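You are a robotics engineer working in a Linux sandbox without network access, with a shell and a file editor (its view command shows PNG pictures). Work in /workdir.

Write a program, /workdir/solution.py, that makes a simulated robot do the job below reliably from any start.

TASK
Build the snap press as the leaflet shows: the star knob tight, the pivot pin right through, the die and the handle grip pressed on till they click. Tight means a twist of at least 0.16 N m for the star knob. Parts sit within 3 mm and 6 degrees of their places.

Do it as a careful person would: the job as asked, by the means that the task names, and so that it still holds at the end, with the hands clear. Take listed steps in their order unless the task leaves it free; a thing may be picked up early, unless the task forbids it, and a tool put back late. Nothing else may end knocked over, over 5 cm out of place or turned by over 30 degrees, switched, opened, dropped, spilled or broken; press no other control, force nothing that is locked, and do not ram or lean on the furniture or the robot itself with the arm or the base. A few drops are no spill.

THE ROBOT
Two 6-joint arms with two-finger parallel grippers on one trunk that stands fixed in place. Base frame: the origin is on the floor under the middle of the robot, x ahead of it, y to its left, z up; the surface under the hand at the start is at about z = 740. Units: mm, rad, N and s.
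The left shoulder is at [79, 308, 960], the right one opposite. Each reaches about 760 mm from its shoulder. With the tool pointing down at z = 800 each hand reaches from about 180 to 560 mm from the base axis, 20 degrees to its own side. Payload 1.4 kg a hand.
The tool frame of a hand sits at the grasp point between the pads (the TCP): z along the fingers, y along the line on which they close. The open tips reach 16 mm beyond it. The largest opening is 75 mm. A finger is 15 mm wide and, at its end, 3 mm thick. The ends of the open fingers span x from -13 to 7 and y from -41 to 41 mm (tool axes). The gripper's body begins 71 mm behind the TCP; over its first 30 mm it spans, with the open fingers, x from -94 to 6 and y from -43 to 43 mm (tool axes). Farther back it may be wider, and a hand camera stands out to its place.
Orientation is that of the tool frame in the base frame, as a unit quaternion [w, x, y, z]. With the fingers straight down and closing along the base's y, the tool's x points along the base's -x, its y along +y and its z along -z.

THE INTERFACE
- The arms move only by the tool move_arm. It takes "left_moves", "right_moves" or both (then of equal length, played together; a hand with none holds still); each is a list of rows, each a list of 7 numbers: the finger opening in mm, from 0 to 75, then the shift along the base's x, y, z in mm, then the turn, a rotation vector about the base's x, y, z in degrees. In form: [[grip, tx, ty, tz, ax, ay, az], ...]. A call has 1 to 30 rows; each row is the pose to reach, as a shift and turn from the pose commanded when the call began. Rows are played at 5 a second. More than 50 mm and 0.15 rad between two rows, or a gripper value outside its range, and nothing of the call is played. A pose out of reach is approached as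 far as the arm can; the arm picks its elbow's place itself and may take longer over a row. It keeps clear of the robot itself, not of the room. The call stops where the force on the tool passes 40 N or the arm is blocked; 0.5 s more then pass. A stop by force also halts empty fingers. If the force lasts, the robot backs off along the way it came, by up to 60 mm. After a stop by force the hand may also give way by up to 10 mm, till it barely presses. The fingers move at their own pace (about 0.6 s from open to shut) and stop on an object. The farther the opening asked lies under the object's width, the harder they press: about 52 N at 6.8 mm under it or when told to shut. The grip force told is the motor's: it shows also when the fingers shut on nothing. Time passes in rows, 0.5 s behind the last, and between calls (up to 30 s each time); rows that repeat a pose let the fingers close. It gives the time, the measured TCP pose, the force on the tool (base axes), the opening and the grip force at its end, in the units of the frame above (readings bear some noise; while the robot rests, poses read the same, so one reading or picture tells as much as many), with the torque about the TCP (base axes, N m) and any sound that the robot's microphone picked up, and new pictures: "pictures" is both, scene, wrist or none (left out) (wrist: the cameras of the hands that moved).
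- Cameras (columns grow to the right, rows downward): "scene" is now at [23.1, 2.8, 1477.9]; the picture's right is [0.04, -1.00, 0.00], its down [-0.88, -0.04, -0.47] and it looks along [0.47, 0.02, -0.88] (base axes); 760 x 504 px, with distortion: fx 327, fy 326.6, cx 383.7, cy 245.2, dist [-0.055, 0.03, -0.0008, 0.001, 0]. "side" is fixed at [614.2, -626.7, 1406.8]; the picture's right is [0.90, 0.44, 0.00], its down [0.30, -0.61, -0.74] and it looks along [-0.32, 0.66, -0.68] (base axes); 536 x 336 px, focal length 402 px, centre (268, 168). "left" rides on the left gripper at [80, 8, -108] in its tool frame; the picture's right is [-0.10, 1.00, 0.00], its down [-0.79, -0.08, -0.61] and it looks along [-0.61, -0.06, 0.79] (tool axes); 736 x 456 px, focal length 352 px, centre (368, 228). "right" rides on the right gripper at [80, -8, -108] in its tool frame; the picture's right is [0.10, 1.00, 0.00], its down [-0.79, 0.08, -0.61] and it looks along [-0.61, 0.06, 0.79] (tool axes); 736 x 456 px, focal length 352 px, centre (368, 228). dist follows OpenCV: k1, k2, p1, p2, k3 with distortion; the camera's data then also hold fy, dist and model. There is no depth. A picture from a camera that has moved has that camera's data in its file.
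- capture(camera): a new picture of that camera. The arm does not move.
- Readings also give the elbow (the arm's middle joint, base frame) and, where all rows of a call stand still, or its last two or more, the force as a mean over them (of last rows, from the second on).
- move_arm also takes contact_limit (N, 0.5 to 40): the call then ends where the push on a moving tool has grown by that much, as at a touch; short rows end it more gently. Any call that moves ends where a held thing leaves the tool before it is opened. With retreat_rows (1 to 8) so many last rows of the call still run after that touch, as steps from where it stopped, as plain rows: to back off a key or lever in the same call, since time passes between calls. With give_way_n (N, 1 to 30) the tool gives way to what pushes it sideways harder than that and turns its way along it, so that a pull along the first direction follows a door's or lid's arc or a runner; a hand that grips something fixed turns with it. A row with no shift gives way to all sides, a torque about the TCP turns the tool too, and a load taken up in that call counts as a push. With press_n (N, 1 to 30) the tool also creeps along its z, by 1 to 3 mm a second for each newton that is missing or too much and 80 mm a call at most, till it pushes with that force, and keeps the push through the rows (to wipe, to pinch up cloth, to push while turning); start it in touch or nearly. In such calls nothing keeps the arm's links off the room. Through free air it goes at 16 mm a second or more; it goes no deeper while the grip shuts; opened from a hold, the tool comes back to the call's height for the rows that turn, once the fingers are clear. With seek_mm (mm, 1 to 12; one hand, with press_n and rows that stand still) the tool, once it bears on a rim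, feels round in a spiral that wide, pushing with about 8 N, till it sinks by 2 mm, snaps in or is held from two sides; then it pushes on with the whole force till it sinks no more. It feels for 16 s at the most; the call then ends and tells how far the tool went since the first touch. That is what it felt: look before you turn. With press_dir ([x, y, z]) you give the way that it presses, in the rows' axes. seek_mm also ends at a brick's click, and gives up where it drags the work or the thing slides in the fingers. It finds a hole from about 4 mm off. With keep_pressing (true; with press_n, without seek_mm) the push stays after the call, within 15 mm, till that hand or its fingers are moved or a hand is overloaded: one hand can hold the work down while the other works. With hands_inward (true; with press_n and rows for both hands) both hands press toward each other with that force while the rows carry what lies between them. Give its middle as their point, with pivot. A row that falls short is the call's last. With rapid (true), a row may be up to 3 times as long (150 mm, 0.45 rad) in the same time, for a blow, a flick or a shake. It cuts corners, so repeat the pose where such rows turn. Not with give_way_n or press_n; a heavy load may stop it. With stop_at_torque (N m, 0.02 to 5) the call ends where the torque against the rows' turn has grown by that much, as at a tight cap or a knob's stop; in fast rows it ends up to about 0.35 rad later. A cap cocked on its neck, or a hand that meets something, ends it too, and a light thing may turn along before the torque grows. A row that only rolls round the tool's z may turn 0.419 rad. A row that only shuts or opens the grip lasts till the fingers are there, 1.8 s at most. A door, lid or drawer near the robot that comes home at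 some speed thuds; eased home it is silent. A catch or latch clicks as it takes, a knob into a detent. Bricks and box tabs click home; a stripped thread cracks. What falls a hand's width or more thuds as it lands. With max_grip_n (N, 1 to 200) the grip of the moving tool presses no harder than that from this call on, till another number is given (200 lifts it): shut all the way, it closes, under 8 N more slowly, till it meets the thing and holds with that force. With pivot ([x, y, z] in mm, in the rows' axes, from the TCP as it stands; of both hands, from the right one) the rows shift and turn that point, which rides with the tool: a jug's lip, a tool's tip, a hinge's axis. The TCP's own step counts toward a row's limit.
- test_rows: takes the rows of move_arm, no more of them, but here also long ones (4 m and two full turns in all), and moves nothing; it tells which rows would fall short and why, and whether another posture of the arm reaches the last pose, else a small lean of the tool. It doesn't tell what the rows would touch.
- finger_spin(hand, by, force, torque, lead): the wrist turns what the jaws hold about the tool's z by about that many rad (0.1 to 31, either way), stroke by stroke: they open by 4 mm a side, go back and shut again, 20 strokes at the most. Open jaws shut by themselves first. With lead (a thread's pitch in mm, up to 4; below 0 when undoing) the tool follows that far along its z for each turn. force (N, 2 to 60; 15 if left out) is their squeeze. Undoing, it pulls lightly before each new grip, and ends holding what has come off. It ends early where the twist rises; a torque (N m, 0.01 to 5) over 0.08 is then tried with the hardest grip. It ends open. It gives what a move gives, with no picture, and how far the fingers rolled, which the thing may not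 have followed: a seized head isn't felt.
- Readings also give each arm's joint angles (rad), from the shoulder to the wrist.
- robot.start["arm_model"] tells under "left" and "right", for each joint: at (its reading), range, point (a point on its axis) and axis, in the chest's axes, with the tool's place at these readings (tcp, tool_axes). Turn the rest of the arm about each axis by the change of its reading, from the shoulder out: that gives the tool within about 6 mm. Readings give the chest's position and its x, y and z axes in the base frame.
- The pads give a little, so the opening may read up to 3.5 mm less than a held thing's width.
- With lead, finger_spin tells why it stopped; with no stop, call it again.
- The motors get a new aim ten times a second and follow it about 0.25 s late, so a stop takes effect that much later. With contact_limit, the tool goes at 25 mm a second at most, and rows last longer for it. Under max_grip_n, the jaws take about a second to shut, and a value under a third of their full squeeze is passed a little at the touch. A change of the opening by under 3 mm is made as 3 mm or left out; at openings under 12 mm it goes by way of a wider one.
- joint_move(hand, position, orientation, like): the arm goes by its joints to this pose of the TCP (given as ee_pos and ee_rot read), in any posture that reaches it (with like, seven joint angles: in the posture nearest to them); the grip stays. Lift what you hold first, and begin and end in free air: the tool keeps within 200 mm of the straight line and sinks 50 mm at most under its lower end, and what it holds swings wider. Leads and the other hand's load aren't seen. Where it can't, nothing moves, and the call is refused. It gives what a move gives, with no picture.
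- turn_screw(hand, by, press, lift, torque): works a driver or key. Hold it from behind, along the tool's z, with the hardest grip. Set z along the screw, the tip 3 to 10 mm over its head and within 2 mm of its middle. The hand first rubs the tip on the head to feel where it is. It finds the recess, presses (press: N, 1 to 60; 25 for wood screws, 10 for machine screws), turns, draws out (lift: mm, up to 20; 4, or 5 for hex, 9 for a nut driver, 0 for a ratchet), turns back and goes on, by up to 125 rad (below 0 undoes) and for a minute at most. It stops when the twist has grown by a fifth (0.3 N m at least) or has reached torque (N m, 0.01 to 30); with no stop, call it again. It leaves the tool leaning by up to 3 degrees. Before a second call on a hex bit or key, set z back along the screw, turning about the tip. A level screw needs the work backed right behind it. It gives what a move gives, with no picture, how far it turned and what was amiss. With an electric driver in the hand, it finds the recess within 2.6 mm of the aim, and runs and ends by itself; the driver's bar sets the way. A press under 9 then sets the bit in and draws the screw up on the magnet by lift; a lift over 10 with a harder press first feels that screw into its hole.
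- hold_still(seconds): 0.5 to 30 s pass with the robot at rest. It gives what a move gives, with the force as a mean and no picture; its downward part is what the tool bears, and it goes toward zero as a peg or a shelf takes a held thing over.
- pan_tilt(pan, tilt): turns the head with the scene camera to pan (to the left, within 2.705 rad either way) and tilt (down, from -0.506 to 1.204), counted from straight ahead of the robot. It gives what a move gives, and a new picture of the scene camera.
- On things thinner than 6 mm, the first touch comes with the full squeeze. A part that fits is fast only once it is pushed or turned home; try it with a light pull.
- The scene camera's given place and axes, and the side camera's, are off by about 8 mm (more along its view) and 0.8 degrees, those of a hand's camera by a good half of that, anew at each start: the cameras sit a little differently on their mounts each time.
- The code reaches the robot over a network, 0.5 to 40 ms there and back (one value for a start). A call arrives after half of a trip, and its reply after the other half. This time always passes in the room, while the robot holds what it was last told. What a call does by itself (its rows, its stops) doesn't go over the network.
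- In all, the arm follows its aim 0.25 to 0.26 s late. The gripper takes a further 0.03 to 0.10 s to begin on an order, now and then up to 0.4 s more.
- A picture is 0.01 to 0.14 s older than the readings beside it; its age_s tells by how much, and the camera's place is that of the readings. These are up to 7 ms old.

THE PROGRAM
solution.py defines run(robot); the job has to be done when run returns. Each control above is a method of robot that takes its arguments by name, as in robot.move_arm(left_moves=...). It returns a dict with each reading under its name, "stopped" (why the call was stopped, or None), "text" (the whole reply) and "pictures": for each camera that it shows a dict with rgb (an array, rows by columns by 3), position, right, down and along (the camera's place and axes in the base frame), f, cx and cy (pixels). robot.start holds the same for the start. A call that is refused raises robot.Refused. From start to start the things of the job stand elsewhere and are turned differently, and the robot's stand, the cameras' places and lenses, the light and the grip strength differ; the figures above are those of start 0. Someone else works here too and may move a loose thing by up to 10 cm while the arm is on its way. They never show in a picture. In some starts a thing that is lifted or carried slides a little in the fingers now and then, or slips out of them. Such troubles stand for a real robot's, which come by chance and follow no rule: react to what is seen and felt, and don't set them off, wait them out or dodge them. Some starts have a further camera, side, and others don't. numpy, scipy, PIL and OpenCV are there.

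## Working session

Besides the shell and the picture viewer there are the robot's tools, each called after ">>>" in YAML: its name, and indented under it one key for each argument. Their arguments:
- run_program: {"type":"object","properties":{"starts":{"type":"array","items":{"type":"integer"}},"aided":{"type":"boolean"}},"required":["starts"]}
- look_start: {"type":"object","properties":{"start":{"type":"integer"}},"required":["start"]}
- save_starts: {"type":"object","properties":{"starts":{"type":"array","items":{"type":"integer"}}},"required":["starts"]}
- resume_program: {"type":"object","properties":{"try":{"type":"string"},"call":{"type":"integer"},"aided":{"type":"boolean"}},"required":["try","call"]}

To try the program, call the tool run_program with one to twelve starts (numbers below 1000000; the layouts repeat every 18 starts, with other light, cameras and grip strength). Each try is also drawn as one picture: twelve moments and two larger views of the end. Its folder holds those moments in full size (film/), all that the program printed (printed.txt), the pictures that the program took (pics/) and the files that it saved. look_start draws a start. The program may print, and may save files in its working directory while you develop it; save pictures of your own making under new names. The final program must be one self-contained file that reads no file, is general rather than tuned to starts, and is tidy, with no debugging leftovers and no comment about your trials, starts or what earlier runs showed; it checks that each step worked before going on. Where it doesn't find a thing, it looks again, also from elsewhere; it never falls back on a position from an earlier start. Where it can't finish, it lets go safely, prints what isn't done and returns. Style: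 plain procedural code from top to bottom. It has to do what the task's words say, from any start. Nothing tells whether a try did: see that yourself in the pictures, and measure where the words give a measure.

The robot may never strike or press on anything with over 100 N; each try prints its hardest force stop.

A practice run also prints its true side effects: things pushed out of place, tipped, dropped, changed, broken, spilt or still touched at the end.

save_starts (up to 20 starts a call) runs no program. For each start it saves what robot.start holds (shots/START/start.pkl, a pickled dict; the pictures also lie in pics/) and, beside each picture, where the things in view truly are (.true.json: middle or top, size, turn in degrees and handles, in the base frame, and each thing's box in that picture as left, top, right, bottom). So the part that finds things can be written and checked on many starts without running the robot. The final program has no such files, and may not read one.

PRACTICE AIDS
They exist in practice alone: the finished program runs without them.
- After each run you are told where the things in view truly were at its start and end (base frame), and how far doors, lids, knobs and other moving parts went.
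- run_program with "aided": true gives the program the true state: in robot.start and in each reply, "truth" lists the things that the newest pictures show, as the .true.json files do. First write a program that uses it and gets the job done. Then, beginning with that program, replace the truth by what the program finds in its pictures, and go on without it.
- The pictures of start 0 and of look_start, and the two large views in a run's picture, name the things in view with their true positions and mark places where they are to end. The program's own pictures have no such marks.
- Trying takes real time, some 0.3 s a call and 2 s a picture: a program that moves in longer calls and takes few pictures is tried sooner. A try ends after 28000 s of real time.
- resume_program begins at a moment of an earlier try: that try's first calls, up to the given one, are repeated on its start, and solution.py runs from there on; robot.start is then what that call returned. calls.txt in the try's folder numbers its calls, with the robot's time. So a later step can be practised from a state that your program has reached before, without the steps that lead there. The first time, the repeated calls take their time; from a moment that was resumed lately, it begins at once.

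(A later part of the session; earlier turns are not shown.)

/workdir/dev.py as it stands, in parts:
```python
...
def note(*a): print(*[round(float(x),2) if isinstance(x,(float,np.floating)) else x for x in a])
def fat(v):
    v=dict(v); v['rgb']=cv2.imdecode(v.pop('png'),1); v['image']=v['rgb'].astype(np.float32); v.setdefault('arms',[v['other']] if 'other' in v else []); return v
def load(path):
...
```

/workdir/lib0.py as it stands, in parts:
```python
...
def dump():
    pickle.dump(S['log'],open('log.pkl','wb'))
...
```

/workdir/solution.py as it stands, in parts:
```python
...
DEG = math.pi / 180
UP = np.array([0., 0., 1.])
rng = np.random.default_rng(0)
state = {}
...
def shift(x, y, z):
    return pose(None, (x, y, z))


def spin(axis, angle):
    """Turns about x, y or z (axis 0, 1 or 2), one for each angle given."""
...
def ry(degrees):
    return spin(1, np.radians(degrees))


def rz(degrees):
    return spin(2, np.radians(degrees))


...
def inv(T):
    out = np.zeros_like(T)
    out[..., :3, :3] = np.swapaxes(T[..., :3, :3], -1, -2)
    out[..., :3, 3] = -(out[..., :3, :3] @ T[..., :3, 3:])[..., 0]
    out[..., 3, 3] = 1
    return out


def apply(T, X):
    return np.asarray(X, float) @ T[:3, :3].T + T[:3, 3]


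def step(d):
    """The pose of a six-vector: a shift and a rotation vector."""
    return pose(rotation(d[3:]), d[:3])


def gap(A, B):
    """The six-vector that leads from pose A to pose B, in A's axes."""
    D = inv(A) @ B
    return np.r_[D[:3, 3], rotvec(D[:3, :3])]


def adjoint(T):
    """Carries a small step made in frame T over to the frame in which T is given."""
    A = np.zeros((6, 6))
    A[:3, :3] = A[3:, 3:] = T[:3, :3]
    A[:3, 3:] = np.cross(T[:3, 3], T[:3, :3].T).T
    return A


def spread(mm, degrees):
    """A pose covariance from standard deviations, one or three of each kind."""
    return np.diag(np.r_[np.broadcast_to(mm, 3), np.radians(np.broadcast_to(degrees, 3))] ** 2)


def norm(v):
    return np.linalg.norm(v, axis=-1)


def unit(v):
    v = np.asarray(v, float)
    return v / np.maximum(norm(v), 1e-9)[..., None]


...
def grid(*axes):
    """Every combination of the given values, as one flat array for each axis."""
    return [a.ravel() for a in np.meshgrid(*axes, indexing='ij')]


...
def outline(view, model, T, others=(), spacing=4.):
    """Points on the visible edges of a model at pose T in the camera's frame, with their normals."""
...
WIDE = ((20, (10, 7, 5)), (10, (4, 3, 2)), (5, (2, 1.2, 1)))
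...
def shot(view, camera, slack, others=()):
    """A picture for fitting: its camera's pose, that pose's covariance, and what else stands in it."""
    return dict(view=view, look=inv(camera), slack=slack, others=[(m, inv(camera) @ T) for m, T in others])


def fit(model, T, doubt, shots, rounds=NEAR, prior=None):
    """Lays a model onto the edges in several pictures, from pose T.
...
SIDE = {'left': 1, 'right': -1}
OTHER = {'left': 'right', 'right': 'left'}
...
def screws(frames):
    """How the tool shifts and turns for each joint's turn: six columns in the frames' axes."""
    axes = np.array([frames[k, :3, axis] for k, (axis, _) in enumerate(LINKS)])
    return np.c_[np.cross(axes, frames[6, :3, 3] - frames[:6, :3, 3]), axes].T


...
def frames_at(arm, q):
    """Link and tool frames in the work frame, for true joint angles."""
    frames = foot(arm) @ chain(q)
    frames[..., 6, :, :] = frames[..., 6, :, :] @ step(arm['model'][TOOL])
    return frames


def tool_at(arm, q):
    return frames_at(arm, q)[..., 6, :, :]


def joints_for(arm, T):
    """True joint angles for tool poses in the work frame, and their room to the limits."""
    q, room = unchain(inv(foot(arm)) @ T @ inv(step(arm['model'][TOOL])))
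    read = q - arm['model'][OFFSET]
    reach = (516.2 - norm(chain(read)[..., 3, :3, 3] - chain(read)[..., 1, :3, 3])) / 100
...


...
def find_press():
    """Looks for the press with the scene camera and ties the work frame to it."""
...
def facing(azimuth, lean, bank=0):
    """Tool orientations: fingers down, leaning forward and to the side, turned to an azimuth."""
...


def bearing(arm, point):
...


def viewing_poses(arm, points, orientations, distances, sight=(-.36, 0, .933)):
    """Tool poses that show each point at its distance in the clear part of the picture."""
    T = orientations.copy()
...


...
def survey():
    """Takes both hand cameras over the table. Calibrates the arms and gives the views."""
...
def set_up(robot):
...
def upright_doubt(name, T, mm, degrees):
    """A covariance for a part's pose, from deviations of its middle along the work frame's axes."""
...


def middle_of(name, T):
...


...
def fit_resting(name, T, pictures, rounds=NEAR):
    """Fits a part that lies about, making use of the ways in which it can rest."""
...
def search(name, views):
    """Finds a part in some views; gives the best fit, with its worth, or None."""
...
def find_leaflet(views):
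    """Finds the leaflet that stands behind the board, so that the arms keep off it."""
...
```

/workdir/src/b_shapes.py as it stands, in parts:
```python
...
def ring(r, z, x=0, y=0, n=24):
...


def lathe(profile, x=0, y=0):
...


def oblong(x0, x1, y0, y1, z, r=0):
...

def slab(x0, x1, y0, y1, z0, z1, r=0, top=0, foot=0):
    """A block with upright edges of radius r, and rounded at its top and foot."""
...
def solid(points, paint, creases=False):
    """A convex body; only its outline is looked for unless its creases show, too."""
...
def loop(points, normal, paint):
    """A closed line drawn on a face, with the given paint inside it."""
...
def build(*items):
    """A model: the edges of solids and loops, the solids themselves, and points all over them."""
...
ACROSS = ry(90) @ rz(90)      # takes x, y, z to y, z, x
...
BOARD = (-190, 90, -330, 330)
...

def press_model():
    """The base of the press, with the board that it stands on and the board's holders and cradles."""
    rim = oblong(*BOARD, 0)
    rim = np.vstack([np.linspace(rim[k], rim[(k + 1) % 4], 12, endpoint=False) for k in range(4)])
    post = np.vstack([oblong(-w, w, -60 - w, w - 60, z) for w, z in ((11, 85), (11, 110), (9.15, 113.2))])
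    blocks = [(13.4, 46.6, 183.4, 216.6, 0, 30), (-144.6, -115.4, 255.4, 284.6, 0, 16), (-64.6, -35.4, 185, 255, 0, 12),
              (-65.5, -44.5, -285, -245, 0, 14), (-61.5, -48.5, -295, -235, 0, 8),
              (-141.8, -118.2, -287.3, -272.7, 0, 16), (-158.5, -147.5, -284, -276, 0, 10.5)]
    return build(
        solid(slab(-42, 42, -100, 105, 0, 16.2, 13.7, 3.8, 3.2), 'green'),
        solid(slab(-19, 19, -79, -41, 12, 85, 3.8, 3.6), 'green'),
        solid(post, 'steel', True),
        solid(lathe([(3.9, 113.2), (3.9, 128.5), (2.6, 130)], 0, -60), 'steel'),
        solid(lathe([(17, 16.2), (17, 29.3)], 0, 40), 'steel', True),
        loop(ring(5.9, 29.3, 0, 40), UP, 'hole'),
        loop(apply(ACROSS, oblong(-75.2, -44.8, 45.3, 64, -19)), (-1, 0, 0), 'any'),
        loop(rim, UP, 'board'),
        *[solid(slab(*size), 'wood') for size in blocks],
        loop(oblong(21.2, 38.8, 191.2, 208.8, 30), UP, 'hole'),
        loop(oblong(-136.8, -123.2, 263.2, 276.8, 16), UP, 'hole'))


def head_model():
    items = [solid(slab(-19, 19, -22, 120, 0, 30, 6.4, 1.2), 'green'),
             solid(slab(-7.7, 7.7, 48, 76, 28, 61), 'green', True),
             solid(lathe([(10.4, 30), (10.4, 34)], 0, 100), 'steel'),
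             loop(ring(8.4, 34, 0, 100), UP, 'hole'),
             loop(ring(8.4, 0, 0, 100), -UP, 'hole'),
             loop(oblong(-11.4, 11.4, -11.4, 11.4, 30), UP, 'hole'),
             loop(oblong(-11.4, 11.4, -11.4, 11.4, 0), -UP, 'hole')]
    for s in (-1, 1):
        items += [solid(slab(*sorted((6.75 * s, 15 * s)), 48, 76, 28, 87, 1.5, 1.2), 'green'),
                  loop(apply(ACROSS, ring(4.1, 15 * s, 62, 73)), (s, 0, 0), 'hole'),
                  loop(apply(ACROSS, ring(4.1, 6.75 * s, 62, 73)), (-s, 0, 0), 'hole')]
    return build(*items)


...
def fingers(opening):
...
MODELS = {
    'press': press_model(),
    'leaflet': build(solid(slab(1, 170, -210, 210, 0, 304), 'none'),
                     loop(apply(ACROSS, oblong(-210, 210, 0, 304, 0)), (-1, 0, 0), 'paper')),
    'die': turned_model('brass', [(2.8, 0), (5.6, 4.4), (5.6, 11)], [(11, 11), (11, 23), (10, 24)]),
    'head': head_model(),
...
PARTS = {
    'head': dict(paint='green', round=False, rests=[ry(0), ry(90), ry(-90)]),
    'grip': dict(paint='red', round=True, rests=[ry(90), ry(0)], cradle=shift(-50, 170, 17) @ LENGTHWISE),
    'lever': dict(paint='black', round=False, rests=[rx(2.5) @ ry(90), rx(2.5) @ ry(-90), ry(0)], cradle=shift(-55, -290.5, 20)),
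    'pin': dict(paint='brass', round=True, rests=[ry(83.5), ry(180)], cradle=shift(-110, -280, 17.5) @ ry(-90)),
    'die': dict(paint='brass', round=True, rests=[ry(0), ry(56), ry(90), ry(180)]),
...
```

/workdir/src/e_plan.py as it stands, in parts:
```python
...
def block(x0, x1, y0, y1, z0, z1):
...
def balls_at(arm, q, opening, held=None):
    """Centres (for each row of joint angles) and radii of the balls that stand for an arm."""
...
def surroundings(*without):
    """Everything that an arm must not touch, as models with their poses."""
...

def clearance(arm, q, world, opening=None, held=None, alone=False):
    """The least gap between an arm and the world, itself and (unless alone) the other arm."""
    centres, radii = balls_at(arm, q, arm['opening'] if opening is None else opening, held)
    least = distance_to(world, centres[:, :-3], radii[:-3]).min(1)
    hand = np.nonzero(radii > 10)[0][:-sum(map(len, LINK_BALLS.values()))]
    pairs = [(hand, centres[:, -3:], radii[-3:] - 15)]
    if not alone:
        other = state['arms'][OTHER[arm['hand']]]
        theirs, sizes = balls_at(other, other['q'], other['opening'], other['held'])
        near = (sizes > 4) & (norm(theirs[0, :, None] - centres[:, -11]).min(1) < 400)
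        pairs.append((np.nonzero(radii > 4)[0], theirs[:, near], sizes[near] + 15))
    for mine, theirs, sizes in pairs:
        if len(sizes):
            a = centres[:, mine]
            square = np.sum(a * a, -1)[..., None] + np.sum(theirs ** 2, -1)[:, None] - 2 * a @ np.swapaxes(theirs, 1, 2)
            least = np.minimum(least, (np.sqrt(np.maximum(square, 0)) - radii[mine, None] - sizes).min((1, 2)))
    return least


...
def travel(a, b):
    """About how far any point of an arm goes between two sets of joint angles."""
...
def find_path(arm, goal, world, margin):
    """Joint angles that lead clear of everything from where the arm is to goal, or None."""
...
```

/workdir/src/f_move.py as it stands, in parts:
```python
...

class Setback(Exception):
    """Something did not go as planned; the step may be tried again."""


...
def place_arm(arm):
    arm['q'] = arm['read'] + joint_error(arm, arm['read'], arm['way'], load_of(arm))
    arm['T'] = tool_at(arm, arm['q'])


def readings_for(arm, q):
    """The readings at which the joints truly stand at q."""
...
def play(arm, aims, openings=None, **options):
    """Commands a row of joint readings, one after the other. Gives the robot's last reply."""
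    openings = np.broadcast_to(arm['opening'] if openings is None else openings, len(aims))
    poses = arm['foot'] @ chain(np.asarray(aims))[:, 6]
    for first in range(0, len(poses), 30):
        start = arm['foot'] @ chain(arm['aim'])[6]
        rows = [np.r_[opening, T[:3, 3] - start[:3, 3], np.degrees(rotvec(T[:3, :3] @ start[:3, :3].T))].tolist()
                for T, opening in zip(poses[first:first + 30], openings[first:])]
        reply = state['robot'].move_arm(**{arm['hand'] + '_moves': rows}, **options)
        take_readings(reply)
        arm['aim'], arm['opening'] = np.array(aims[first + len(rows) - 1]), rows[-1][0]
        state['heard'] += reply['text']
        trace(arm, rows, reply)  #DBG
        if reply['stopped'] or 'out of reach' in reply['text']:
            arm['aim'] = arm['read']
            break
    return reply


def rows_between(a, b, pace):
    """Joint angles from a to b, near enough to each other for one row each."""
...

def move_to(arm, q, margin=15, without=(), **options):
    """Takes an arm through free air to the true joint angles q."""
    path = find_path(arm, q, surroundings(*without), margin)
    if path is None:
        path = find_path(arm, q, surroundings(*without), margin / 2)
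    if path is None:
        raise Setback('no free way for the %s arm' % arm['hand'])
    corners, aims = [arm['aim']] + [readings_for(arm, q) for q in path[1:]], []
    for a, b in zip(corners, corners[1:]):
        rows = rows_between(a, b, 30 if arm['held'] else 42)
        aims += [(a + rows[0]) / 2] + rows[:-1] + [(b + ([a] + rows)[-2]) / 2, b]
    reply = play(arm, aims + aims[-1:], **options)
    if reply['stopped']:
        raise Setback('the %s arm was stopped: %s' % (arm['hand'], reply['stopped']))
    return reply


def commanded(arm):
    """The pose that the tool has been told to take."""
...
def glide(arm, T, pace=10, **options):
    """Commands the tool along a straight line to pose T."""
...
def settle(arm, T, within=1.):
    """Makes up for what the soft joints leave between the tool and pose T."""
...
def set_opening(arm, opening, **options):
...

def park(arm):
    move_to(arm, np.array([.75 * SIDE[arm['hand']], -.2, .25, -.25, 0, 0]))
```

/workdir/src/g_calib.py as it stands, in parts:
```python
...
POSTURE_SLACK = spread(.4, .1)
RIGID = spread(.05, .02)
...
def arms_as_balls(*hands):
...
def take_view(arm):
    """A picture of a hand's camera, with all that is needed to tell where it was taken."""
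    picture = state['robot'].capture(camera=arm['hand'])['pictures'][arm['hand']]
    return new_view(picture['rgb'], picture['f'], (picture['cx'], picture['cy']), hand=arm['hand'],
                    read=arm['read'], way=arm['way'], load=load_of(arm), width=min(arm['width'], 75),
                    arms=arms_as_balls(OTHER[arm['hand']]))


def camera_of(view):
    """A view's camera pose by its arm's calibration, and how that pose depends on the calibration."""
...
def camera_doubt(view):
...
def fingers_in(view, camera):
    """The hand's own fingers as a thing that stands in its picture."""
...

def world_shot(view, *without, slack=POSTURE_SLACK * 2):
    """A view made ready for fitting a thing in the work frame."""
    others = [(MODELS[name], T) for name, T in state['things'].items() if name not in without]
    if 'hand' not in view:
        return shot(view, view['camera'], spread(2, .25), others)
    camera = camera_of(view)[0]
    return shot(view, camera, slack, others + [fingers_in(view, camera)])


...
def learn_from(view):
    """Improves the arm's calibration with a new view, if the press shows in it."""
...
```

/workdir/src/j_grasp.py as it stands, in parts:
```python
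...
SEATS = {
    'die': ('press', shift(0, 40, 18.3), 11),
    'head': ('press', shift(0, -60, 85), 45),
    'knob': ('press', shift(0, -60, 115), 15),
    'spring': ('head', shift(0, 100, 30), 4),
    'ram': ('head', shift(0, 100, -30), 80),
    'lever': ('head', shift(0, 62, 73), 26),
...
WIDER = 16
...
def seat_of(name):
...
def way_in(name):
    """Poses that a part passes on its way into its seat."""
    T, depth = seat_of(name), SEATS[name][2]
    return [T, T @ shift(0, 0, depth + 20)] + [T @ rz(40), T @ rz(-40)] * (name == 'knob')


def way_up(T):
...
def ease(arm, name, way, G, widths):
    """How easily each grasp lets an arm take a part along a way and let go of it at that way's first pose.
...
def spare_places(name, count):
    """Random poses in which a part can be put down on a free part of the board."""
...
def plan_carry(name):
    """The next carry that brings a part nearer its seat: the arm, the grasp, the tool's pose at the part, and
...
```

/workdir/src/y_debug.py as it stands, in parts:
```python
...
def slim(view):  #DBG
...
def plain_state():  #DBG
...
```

```bash
cd /workdir && python3 - <<'EOF'
p='src/b_shapes.py'; s=open(p).read()
old=s[s.index("def press_model():"):s.index("def head_model():")]
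new='''def base_items():
    post = np.vstack([oblong(-w, w, -60 - w, w - 60, z) for w, z in ((11, 85), (11, 110), (9.15, 113.2))])
    return [solid(slab(-42, 42, -100, 105, 0, 16.2, 13.7, 3.8, 3.2), 'green'),
            solid(slab(-19, 19, -79, -41, 12, 85, 3.8, 3.6), 'green'),
            solid(post, 'steel', True),
            solid(lathe([(3.9, 113.2), (3.9, 128.5), (2.6, 130)], 0, -60), 'steel'),
            solid(lathe([(17, 16.2), (17, 29.3)], 0, 40), 'steel', True),
            loop(ring(5.9, 29.3, 0, 40), UP, 'hole'),
            loop(apply(ACROSS, oblong(-75.2, -44.8, 45.3, 64, -19)), (-1, 0, 0), 'any')]


def board_items():
    """The board that the press stands on, with its holders and cradles."""
    rim = oblong(*BOARD, 0)
    rim = np.vstack([np.linspace(rim[k], rim[(k + 1) % 4], 12, endpoint=False) for k in range(4)])
    blocks = [(13.4, 46.6, 183.4, 216.6, 0, 30), (-144.6, -115.4, 255.4, 284.6, 0, 16), (-64.6, -35.4, 185, 255, 0, 12),
              (-65.5, -44.5, -285, -245, 0, 14), (-61.5, -48.5, -295, -235, 0, 8),
              (-141.8, -118.2, -287.3, -272.7, 0, 16), (-158.5, -147.5, -284, -276, 0, 10.5)]
    return [loop(rim, UP, 'board'), *[solid(slab(*size), 'wood') for size in blocks],
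            loop(oblong(21.2, 38.8, 191.2, 208.8, 30), UP, 'hole'),
            loop(oblong(-136.8, -123.2, 263.2, 276.8, 16), UP, 'hole')]


'''
s=s.replace(old,new).replace("    'press': press_model(),","    'base': build(*base_items()),\n    'press': build(*base_items(), *board_items()),")
open(p,'w').write(s)

p='src/f_move.py'; s=open(p).read()
s=s.replace("""    arm['T'] = tool_at(arm, arm['q'])
""","""    arm['T'] = tool_at(arm, arm['q'])
    if arm['held']:
        state['things'][arm['held']['name']] = arm['T'] @ arm['held']['T']
""")
s=s.replace("""def move_to(arm, q, margin=15, without=(), **options):
    \"\"\"Takes an arm through free air to the true joint angles q.\"\"\"
    path = find_path(arm, q, surroundings(*without), margin)
    if path is None:
        path = find_path(arm, q, surroundings(*without), margin / 2)
""","""def move_to(arm, q, margin=15, **options):
    \"\"\"Takes an arm through free air to the true joint angles q.\"\"\"
    world = surroundings(arm['held'] and arm['held']['name'])
    path = find_path(arm, q, world, margin) or find_path(arm, q, world, margin / 2)
""")
s=s.replace("""def park(arm):
    move_to(arm, np.array([.75 * SIDE[arm['hand']], -.2, .25, -.25, 0, 0]))
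""","""def park(arm):
    q = np.array([.75 * SIDE[arm['hand']], -.2, .25, -.25, 0, 0])
    if travel(arm['q'], q) > 30:
        move_to(arm, q)


def bear(arm, T, force, point, torque=np.zeros(3), **options):
    \"\"\"Commands pose T, and so much beyond it that the soft joints push with a force at a point.\"\"\"
    frames = frames_at(arm, arm['q'])
    wrench = np.r_[np.asarray(force) / 1000, np.cross(point - frames[6, :3, 3], force) / 1000 + torque]
    aim = readings_for(arm, joints_for(arm, T)[0]) + screws(frames).T @ wrench / STIFFNESS
    return play(arm, rows_between(arm['aim'], aim, 10), **options)
""")
s=s.replace("class Setback(Exception):","STIFFNESS = np.array([80, 80, 80, 10, 10, 10.])\n\n\nclass Setback(Exception):")
open(p,'w').write(s)

p='src/g_calib.py'; s=open(p).read()
s=s.replace("""    picture = state['robot'].capture(camera=arm['hand'])['pictures'][arm['hand']]
""","""    picture = state['robot'].capture(camera=arm['hand'])['pictures'][arm['hand']]
    other = state['arms'][OTHER[arm['hand']]]
""")
s=s.replace("arms=arms_as_balls(OTHER[arm['hand']]))","arms=arms_as_balls(other['hand']), partner=(round(other['width']), other['T']))")
s=s.replace("""    return shot(view, camera, slack, others + [fingers_in(view, camera)])""",
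"""    width, T = view['partner']
    return shot(view, camera, slack, others + [fingers_in(view, camera), (fingers(width), T)])""")
open(p,'w').write(s)
p='dev.py'; s=open(p).read()
s=s.replace("v.setdefault('arms',","v.setdefault('partner',(75,shift(0,0,3000))); v.setdefault('arms',")
open(p,'w').write(s)

p='src/j_grasp.py'; s=open(p).read()
s=s.replace("'head': ('press', shift(0, -60, 85), 45)","'head': ('press', shift(0, -60, 85), 28)").replace("shift(0, 100, -30), 80)","shift(0, 100, -30), 64)")
s=s.replace("shift(0, 0, depth + 20)]","shift(0, 0, depth + 30)]")
open(p,'w').write(s)

p='src/y_debug.py'; s=open(p).read()
s=s.replace("""    if reply['stopped'] or 'out""","""    h = arm['hand']  #DBG
    with open('trace.pkl', 'ab') as f: pickle.dump((state['calls'], h, arm['aim'], arm['read'], reply[h + '_contact_force'], reply[h + '_moment'], arm['width'], reply[h + '_grasp_force'], reply['t']), f)  #DBG
    known = ('t:', 'left', 'right', 'chest', 'head pan', 'stops so far')  #DBG
    more = [l for l in reply['text'].split('\\n') if l and not l.startswith(known)]  #DBG
    if more: note('TEXT', more, {k: v for k, v in reply.items() if 'sound' in k})  #DBG
    if reply['stopped'] or 'out""")
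s+='''_count = [0]  #DBG
def keep(tag, *things):  #DBG
    _count[0] += 1  #DBG
    things = [[slim(v) for v in t] if isinstance(t, list) and t and isinstance(t[0], dict) and 'rgb' in t[0] else t for t in things]  #DBG
    pickle.dump((plain_state(), *things), open('k%03d_%s.pkl' % (_count[0], tag), 'wb'))  #DBG
    return 'k%03d' % _count[0]  #DBG
def six(d): return np.r_[d[:3], np.degrees(d[3:])].round(1)  #DBG
'''
open(p,'w').write(s)
EOF
cat > src/k_hold.py <<'EOF'


# ------------------------------------------------------------------ picking up and putting down

SQUEEZE = {'spring': 15}


def partner_of(arm):
    return state['arms'][OTHER[arm['hand']]]


def check_hold(arm):
    """Makes sure that the part is still in the fingers, and finds how it sits there."""
    held, view = arm['held'], take_view(arm)
    name, picture = held['name'], world_shot(view, held['name'], slack=RIGID)
    carry, expected = adjoint(inv(held['T'])), state['things'][name]
    doubt = carry @ spread((4, .6, 4), (2, 8, 2)) @ carry.T
    found = fit(MODELS[name], expected, doubt, [picture])
    if found['score'] < .6:
        starts = [arm['T'] @ shift(x, 0, z) @ ry(a) @ held['T'] for x, z, a in zip(*grid([-6, 0, 6], [-6, 0, 6], [-15, 0, 15]))]
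        found = max([found] + [fit(MODELS[name], T, doubt * 4, [picture], prior=expected) for T in starts], key=merit)
    note('hold', name, keep('hold', [view]), 'w', arm['width'], 'score', found['score'], found['count'], six(gap(arm['T'], found['T'] @ inv(held['T']))), 'F', arm['force'])  #DBG
    if arm['width'] < held['width'] - 6:
        arm['held'] = None
        raise Setback('the %s has slipped from the fingers' % name)
    if found['score'] > .25:
        held['T'] = inv(arm['T']) @ found['T']
        place_arm(arm)


def pick(arm, name, G, width, T):
    """Takes a part with the tool at pose T, after a last look at it, and lifts it."""
    park(partner_of(arm))
    set_opening(arm, width + WIDER, max_grip_n=SQUEEZE.get(name, 200))
    move_to(arm, joints_for(arm, T @ shift(0, 0, -45))[0])
    view, P = learn_from(take_view(arm)), state['things'][name]
    found = fit(MODELS[name], P, upright_doubt(name, P, (2, 2, .7), (1.5, 1.5, 3)), [world_shot(view, name)])
    note('last look', name, keep('look', [view]), found['score'], found['count'], middle_of(name, found['T']) - middle_of(name, P))  #DBG
    if found['score'] < .3:
        raise Setback('the %s is not where it was' % name)
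    state['things'][name], T = found['T'], found['T'] @ inv(P) @ T
    for back, within in ((22, 2), (4, 2), (0, 1)):
        glide(arm, commanded(arm) @ inv(arm['T']) @ T @ shift(0, 0, -back))
        settle(arm, T @ shift(0, 0, -back), within)
    note('at grasp', six(gap(T, arm['T'])), arm['force'])  #DBG
    set_opening(arm, 0)
    if not width - 6 < arm['width'] < width + 5:
        set_opening(arm, width + WIDER)
        glide(arm, T @ shift(0, 0, -45))
        raise Setback('the fingers missed the ' + name)
    arm['held'] = dict(name=name, T=inv(G), width=width)
    glide(arm, shift(0, 0, 50) @ commanded(arm))
    check_hold(arm)


def let_go(arm):
    """Opens the fingers and draws them back."""
    set_opening(arm, arm['held']['width'] + WIDER)
    arm['held'] = None
    glide(arm, arm['T'] @ shift(0, 0, -45))


def best_turn(arm, way):
    """The pose at the start of a way, turned so that the arm reaches it best with the part as it is held."""
    held = arm['held']
    score, tools = ease(arm, held['name'], way, inv(held['T'])[None], np.array([held['width']]))
    return tools[0] @ held['T'], score[0]


def put_down(arm, place):
    """Sets the held part down, for another grasp."""
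    name = arm['held']['name']
    place, score = best_turn(arm, way_up(place))
    if not score:
        place, score = max((best_turn(arm, way_up(T)) for T in spare_places(name, 150)), key=lambda option: option[1])
    note('put down', name, place[:3, 3], score)  #DBG
    T = place @ inv(arm['held']['T'])
    move_to(arm, joints_for(arm, shift(0, 0, 45) @ T)[0])
    check_hold(arm)
    T = place @ inv(arm['held']['T'])
    for height in (35, 12, 4):
        glide(arm, commanded(arm) @ inv(arm['T']) @ shift(0, 0, height) @ T)
        settle(arm, shift(0, 0, height) @ T, 1.5)
    glide(arm, shift(0, 0, -9) @ commanded(arm), 3)
    note('down', six(gap(place, state['things'][name])), arm['force'])  #DBG
    let_go(arm)
    state['things'][name] = place
    found = fit_resting(name, place, [world_shot(take_view(arm), name)])
    note('lies', found['worth'], six(gap(place, found['T'])))  #DBG
    if found['worth'] > .3:
        state['things'][name] = found['T']
EOF
cat > src/l_insert.py <<'EOF'


# ------------------------------------------------------------------ putting parts into their seats

LATERAL = [0, 1, 3, 4, 5]


def watch(arm, name, way):
    """Brings the other hand's camera to where it shows a part and its seat from a second side."""
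    other, n = partner_of(arm), 4000
    point = apply(way[0], (0, 0, SEATS[name][2]))
    turned = facing(bearing(other, point) + rng.uniform(-80, 80, n), rng.uniform(-10, 85, n), rng.uniform(-40, 40, n))
    T = viewing_poses(other, point, turned @ rz(rng.uniform(-90, 90, n)), rng.uniform(150, 320, n))
    q, room = joints_for(other, T)
    q, cameras = q[room > .12], T[room > .12] @ other['mount']

    def across(camera):
        sight = apply(inv(way[0]), camera[..., :3, 3]) - (0, 0, SEATS[name][2])
        return (np.eye(3) - unit(sight)[..., None] * unit(sight)[..., None, :]) / norm(sight)[..., None, None] ** 2
    blur = np.linalg.inv(across(cameras) + across(arm['T'] @ arm['mount']) + 1e-8 * np.eye(3))
    sharp = 1 / (blur[:, 0, 0] + blur[:, 1, 1] + .3 * blur[:, 2, 2])
    best = np.argsort(-sharp)[:300]
    tools = [P @ inv(arm['held']['T']) @ shift(0, 0, -back) for P in way for back in (0, 45)]
    hands = [(fingers(round(arm['width'])), T) for T in tools]
    free = clearance(other, q[best], surroundings(), 75) > 22
    for stand_in in joints_for(arm, np.array(tools))[0]:
        free &= clearance(other, q[best], [], 75, beside=stand_in) > 15
    best, view = best[free][:50], take_view(other)
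    others = [(MODELS[thing], T) for thing, T in state['things'].items() if thing != name]

    def shown(k):
        counts = []
        for P, hand in ((way[0] @ shift(0, 0, SEATS[name][2] + 4), hands[0][0]), (way[0], hands[0][0])):
            picture = shot(view, cameras[k], RIGID, others + [(hand, P @ inv(arm['held']['T'])),
                                                              (fingers(75), cameras[k] @ inv(other['mount']))])
            counts.append(len(outline(view, MODELS[name], picture['look'] @ P, picture['others'])['X']))
        return (counts[0] + .3 * counts[1]) * norm(cameras[k, :3, 3] - point)
    for k in sorted(best, key=lambda k: -shown(k) * sharp[k] ** .5)[:4]:
        try:
            set_opening(other, 75)
            move_to(other, q[k])
            note('watch', cameras[k, :3, 3] - point, 'own', apply(arm['T'], arm['mount'][:3, 3]) - point, len(best))  #DBG
            return
        except Setback as setback:
            print(setback)


def anchored(picture, model, T):
    """A picture whose camera's pose has been corrected on a thing that stands at pose T."""
    carry = adjoint(inv(picture['look'] @ T))
    found = fit(model, T, carry @ picture['slack'] @ carry.T + spread(1, .3), [dict(picture, slack=RIGID)], WIDE[1:])
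    note('   anchor', picture['view']['hand'], found['score'], found['count'], six(gap(T, found['T'])))  #DBG
    if found['score'] < .3 or found['count'] < 40:
        return picture
    look = picture['look'] @ found['T'] @ inv(T)
    carry = adjoint(look @ T)
    return dict(picture, look=look, slack=carry @ (found['doubt'] * 2 + spread(.15, .05)) @ carry.T)


def measure(name, views, T, mm=2.5, degrees=3):
    """Fits a part near pose T in pictures that are first tied to the press, and to its head once that is on."""
    things = state['things']
    pictures = [anchored(world_shot(view, 'press', slack=camera_doubt(view) * 2), MODELS['base'], things['press']) for view in views]

    def showing(thing):
        return [dict(world_shot(p['view'], thing, camera=inv(p['look'])), slack=p['slack']) for p in pictures]
    if SEATS[name][0] != 'press':
        things['head'] = fit(MODELS['head'], things['head'], spread(.3, (.3, .3, 1)), showing('head'))['T']
        pictures = [anchored(picture, MODELS['head'], things['head']) for picture in showing('head')]
    if SEATS[name][0] == 'lever':
        things['lever'] = fit(MODELS['lever'], things['lever'], spread(.5, (2, .5, 1)), showing('lever'))['T']
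    found = fit(MODELS[name], T, upright_doubt(name, T, mm, degrees), showing(name))
    note('measure', name, keep('measure', views, T, found['T']), found['score'], [len(e['support']) for e in found['each']], np.array([e['support'].mean() for e in found['each'] if len(e['support'])]), 'by', six(gap(T, found['T'])), 'seat', six(miss_of(name, found['T'])))  #DBG
    return found


def seat_for(name, T):
    """A part's seat; for a round part, turned about its axis as the part at pose T is."""
    seat = seat_of(name)
    M = inv(seat) @ T
    return seat @ spin(2, math.atan2(M[1, 0] - M[0, 1], M[0, 0] + M[1, 1]) * PARTS[name]['round'])


def miss_of(name, T):
    return gap(seat_for(name, T), T)


def line_up(arm, name, height):
    """Holds a part in line with its seat, at some height over it, as both cameras see it."""
    held = arm['held']
    for _ in range(4):
        T = seat_for(name, state['things'][name]) @ shift(0, 0, height) @ inv(held['T'])
        if norm(gap(arm['T'], T)[:3]) > 4:
            glide(arm, commanded(arm) @ inv(arm['T']) @ T)
        settle(arm, T, 1.2)
        before = state['things'][name]
        found = measure(name, [take_view(arm), take_view(partner_of(arm))], before)
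        if found['score'] < .25:
            check_hold(arm)
            continue
        held['T'] = inv(arm['T']) @ found['T']
        place_arm(arm)
        change = gap(before, found['T'])
        if norm(change[:3]) < 1.5 and norm(change[3:]) < 2 * DEG:
            return


def feed(arm, name, most):
    """Feeds a held part into its seat and pushes with up to a force. Gives how far it then still stands out."""
    held, entry = arm['held'], SEATS[name][2]
    seat = seat_for(name, state['things'][name])
    order, state['heard'] = gap(seat, commanded(arm) @ held['T']), ''
    for call in range(80):
        miss = gap(seat, state['things'][name])
        lag, inside = miss[2] - order[2], miss[2] < entry - 3
        force = max(lag - 6, 0) * .4
        note('   feed', six(miss), 'lag', lag, 'f', force, 'F', arm['force'] @ seat[:3, :3], 'w', arm['width'])  #DBG
        if 'click' in state['heard'] or force > (most if inside or entry < 5 else min(most, 5)):
            break
        if not inside and lag < 6:
            order[LATERAL] -= .6 * miss[LATERAL]
        order[2] -= 5 if inside or lag > 6 else 2
        aim = order.copy()
        aim[2] = max(order[2], miss[2] - 9)
        reply = bear(arm, seat @ step(aim) @ inv(held['T']), seat[:3, 2] * (order[2] - aim[2]) * .4, state['things'][name][:3, 3])
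        if reply['stopped']:
            break
    order[2] = gap(seat, state['things'][name])[2] - 1
    bear(arm, seat @ step(order) @ inv(held['T']), np.zeros(3), seat[:3, 3])
    note('   eased', six(gap(seat, state['things'][name])), arm['force'] @ seat[:3, :3])  #DBG
    return gap(seat, state['things'][name])[2]


def insert(arm, name, most):
    """Carries the held part to its seat and pushes it in."""
    entry = SEATS[name][2]
    seat, score = best_turn(arm, way_in(name))
    note('insert', name, score)  #DBG
    if not score:
        raise Setback('the %s cannot be put in as it is held' % name)
    above = seat @ shift(0, 0, entry + 30)
    move_to(arm, joints_for(arm, above @ inv(arm['held']['T']))[0])
    check_hold(arm)
    watch(arm, name, [seat, above])
    line_up(arm, name, entry + 20)
    for _ in range(4):
        line_up(arm, name, entry + 5)
        if feed(arm, name, most) < max(entry - 4, 2):
            return
    raise Setback('the %s does not go in' % name)
EOF
python3 - <<'EOF'
p='/workdir/src/g_calib.py'; s=open(p).read()
s=s.replace("def world_shot(view, *without, slack=POSTURE_SLACK * 2):","def world_shot(view, *without, slack=POSTURE_SLACK * 2, camera=None):")
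s=s.replace("    camera = camera_of(view)[0]\n    width","    camera = camera_of(view)[0] if camera is None else camera\n    width")
open(p,'w').write(s)
p='/workdir/src/e_plan.py'; s=open(p).read()
s=s.replace("held=None, alone=False):","held=None, alone=False, beside=None):")
s=s.replace("balls_at(other, other['q'], other['opening'], other['held'])","balls_at(other, other['q'] if beside is None else beside, other['width'])")
open(p,'w').write(s)
EOF
cat > body.py <<'EOF'

def start_up(robot):
    set_up(robot)
    state['fixtures']['unseen'] = block(200, 2000, -2000, 2000, 0, 140), np.eye(4)
    for arm in state['arms'].values():
        park(arm)
    scene = find_press()
    state['fixtures']['unseen'] = block(-300, 2000, -2000, 2000, 0, 125), np.eye(4)
    state['things']['leaflet'] = find_leaflet([scene])
    views = [scene] + survey()
    del state['fixtures']['unseen']
    for name in PARTS:
        found = search(name, views)
        state['things'][name] = found['T']
        note(name, found['worth'], middle_of(name, found['T']))
    keep('survey', views)

def fetch(name):
    for _ in range(4):
        arm, G, width, T, place = plan_carry(name)
        pick(arm, name, G, width, T)
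        if place is None:
            return arm
        put_down(arm, place)

def run(robot):
    start_up(robot)
    for name, most in (('die', 28), ('head', 8), ('knob', 4)):
        arm = fetch(name)
        insert(arm, name, most)
        measure(name, [take_view(arm), take_view(partner_of(arm))], state['things'][name])
        let_go(arm)
        state['things'][name] = measure(name, [take_view(arm), take_view(partner_of(arm))], state['things'][name])['T']
EOF
./build.sh body.py; python3 -m pyflakes solution.py 2>/dev/null | head
```

```text
(no output)
```

>>> run_program:
  starts: [22]

```text
start 22: the program crashed; ended at 313 s after 261 calls; force stops 0; side effects: press knob is still touched; picture: runs/016_start22/film.png
truly, at the start (base frame, mm): press head middle [572.0, -143.0, 792.0], turned -99.0 degrees; return spring middle [303.0, 2.0, 759.0], turned -112.0 degrees; press ram middle [519.0, 298.0, 794.0], turned -19.0 degrees; press lever middle [430.0, -237.0, 769.0], turned 71.0 degrees; pivot pin middle [350.0, -280.0, 767.0], turned -90.0 degrees; lower die middle [362.0, 314.0, 761.0], turned -107.0 degrees; star knob middle [381.0, -223.0, 760.0], turned -46.0 degrees; handle grip middle [435.0, 220.0, 766.0], turned 177.0 degrees; snap press work board middle [435.0, 0.0, 759.0], turned -90.0 degrees; snap press base middle [485.0, 3.0, 814.0], turned -90.0 degrees
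truly, at the end (base frame, mm): press head middle [486.0, -10.0, 877.0], turned -90.0 degrees; return spring middle [303.0, 2.0, 759.0], turned -112.0 degrees; press ram middle [519.0, 298.0, 794.0], turned -19.0 degrees; press lever middle [430.0, -237.0, 769.0], turned 74.0 degrees; pivot pin middle [350.0, -280.0, 767.0], turned -90.0 degrees; lower die middle [485.0, 40.0, 780.0], turned 126.0 degrees; star knob middle [487.0, -60.0, 890.0], turned -89.0 degrees; handle grip middle [435.0, 220.0, 766.0], turned 177.0 degrees; snap press base middle [485.0, 3.0, 814.0], turned -90.0 degrees; snap press work board middle [435.0, 0.0, 759.0], turned -90.0 degrees; snap press leaflet middle [760.0, -74.0, 873.0], turned -87.0 degrees; coiled strap middle [360.0, 581.0, 749.0], turned 90.0 degrees; folded orange pouch middle [460.0, 565.0, 749.0], turned -96.0 degrees; pink mailer right inner wall middle [410.0, 707.0, 741.0], turned to 0.0 degrees (shut 90.0, open 0.0); pink mailer right wall top middle [410.0, 740.0, 741.0], turned to 0.0 degrees (shut 90.0, open 0.0); pink mailer right front ear middle [324.0, 783.0, 741.0], turned to -0.0 degrees (shut 90.0, open 0.0)
truly, parts that move: pink mailer right inner wall turns from 90 (shut) to 0 (open) degrees: 0 at the start, 0 to 0 on the way, 0 at the end; pink mailer right front ear turns from 90 (shut) to 0 (open) degrees: -0 at the start, -0 to -0 on the way, -0 at the end; pink mailer right wall top turns from 90 (shut) to 0 (open) degrees: 0 at the start, 0 to 0 on the way, 0 at the end; pink mailer right outer wall turns from 90 (shut) to 0 (open) degrees: -0 at the start, -0 to -0 on the way, -0 at the end
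Traceback (most recent call last):
  File "solution.py", line 1952, in run
    insert(arm, name, most)
    ~~~~~~^^^^^^^^^^^^^^^^^
  File "solution.py", line 1889, in insert
    raise Setback('the %s does not go in' % name)
<run_path>.Setback: the knob does not go in
```

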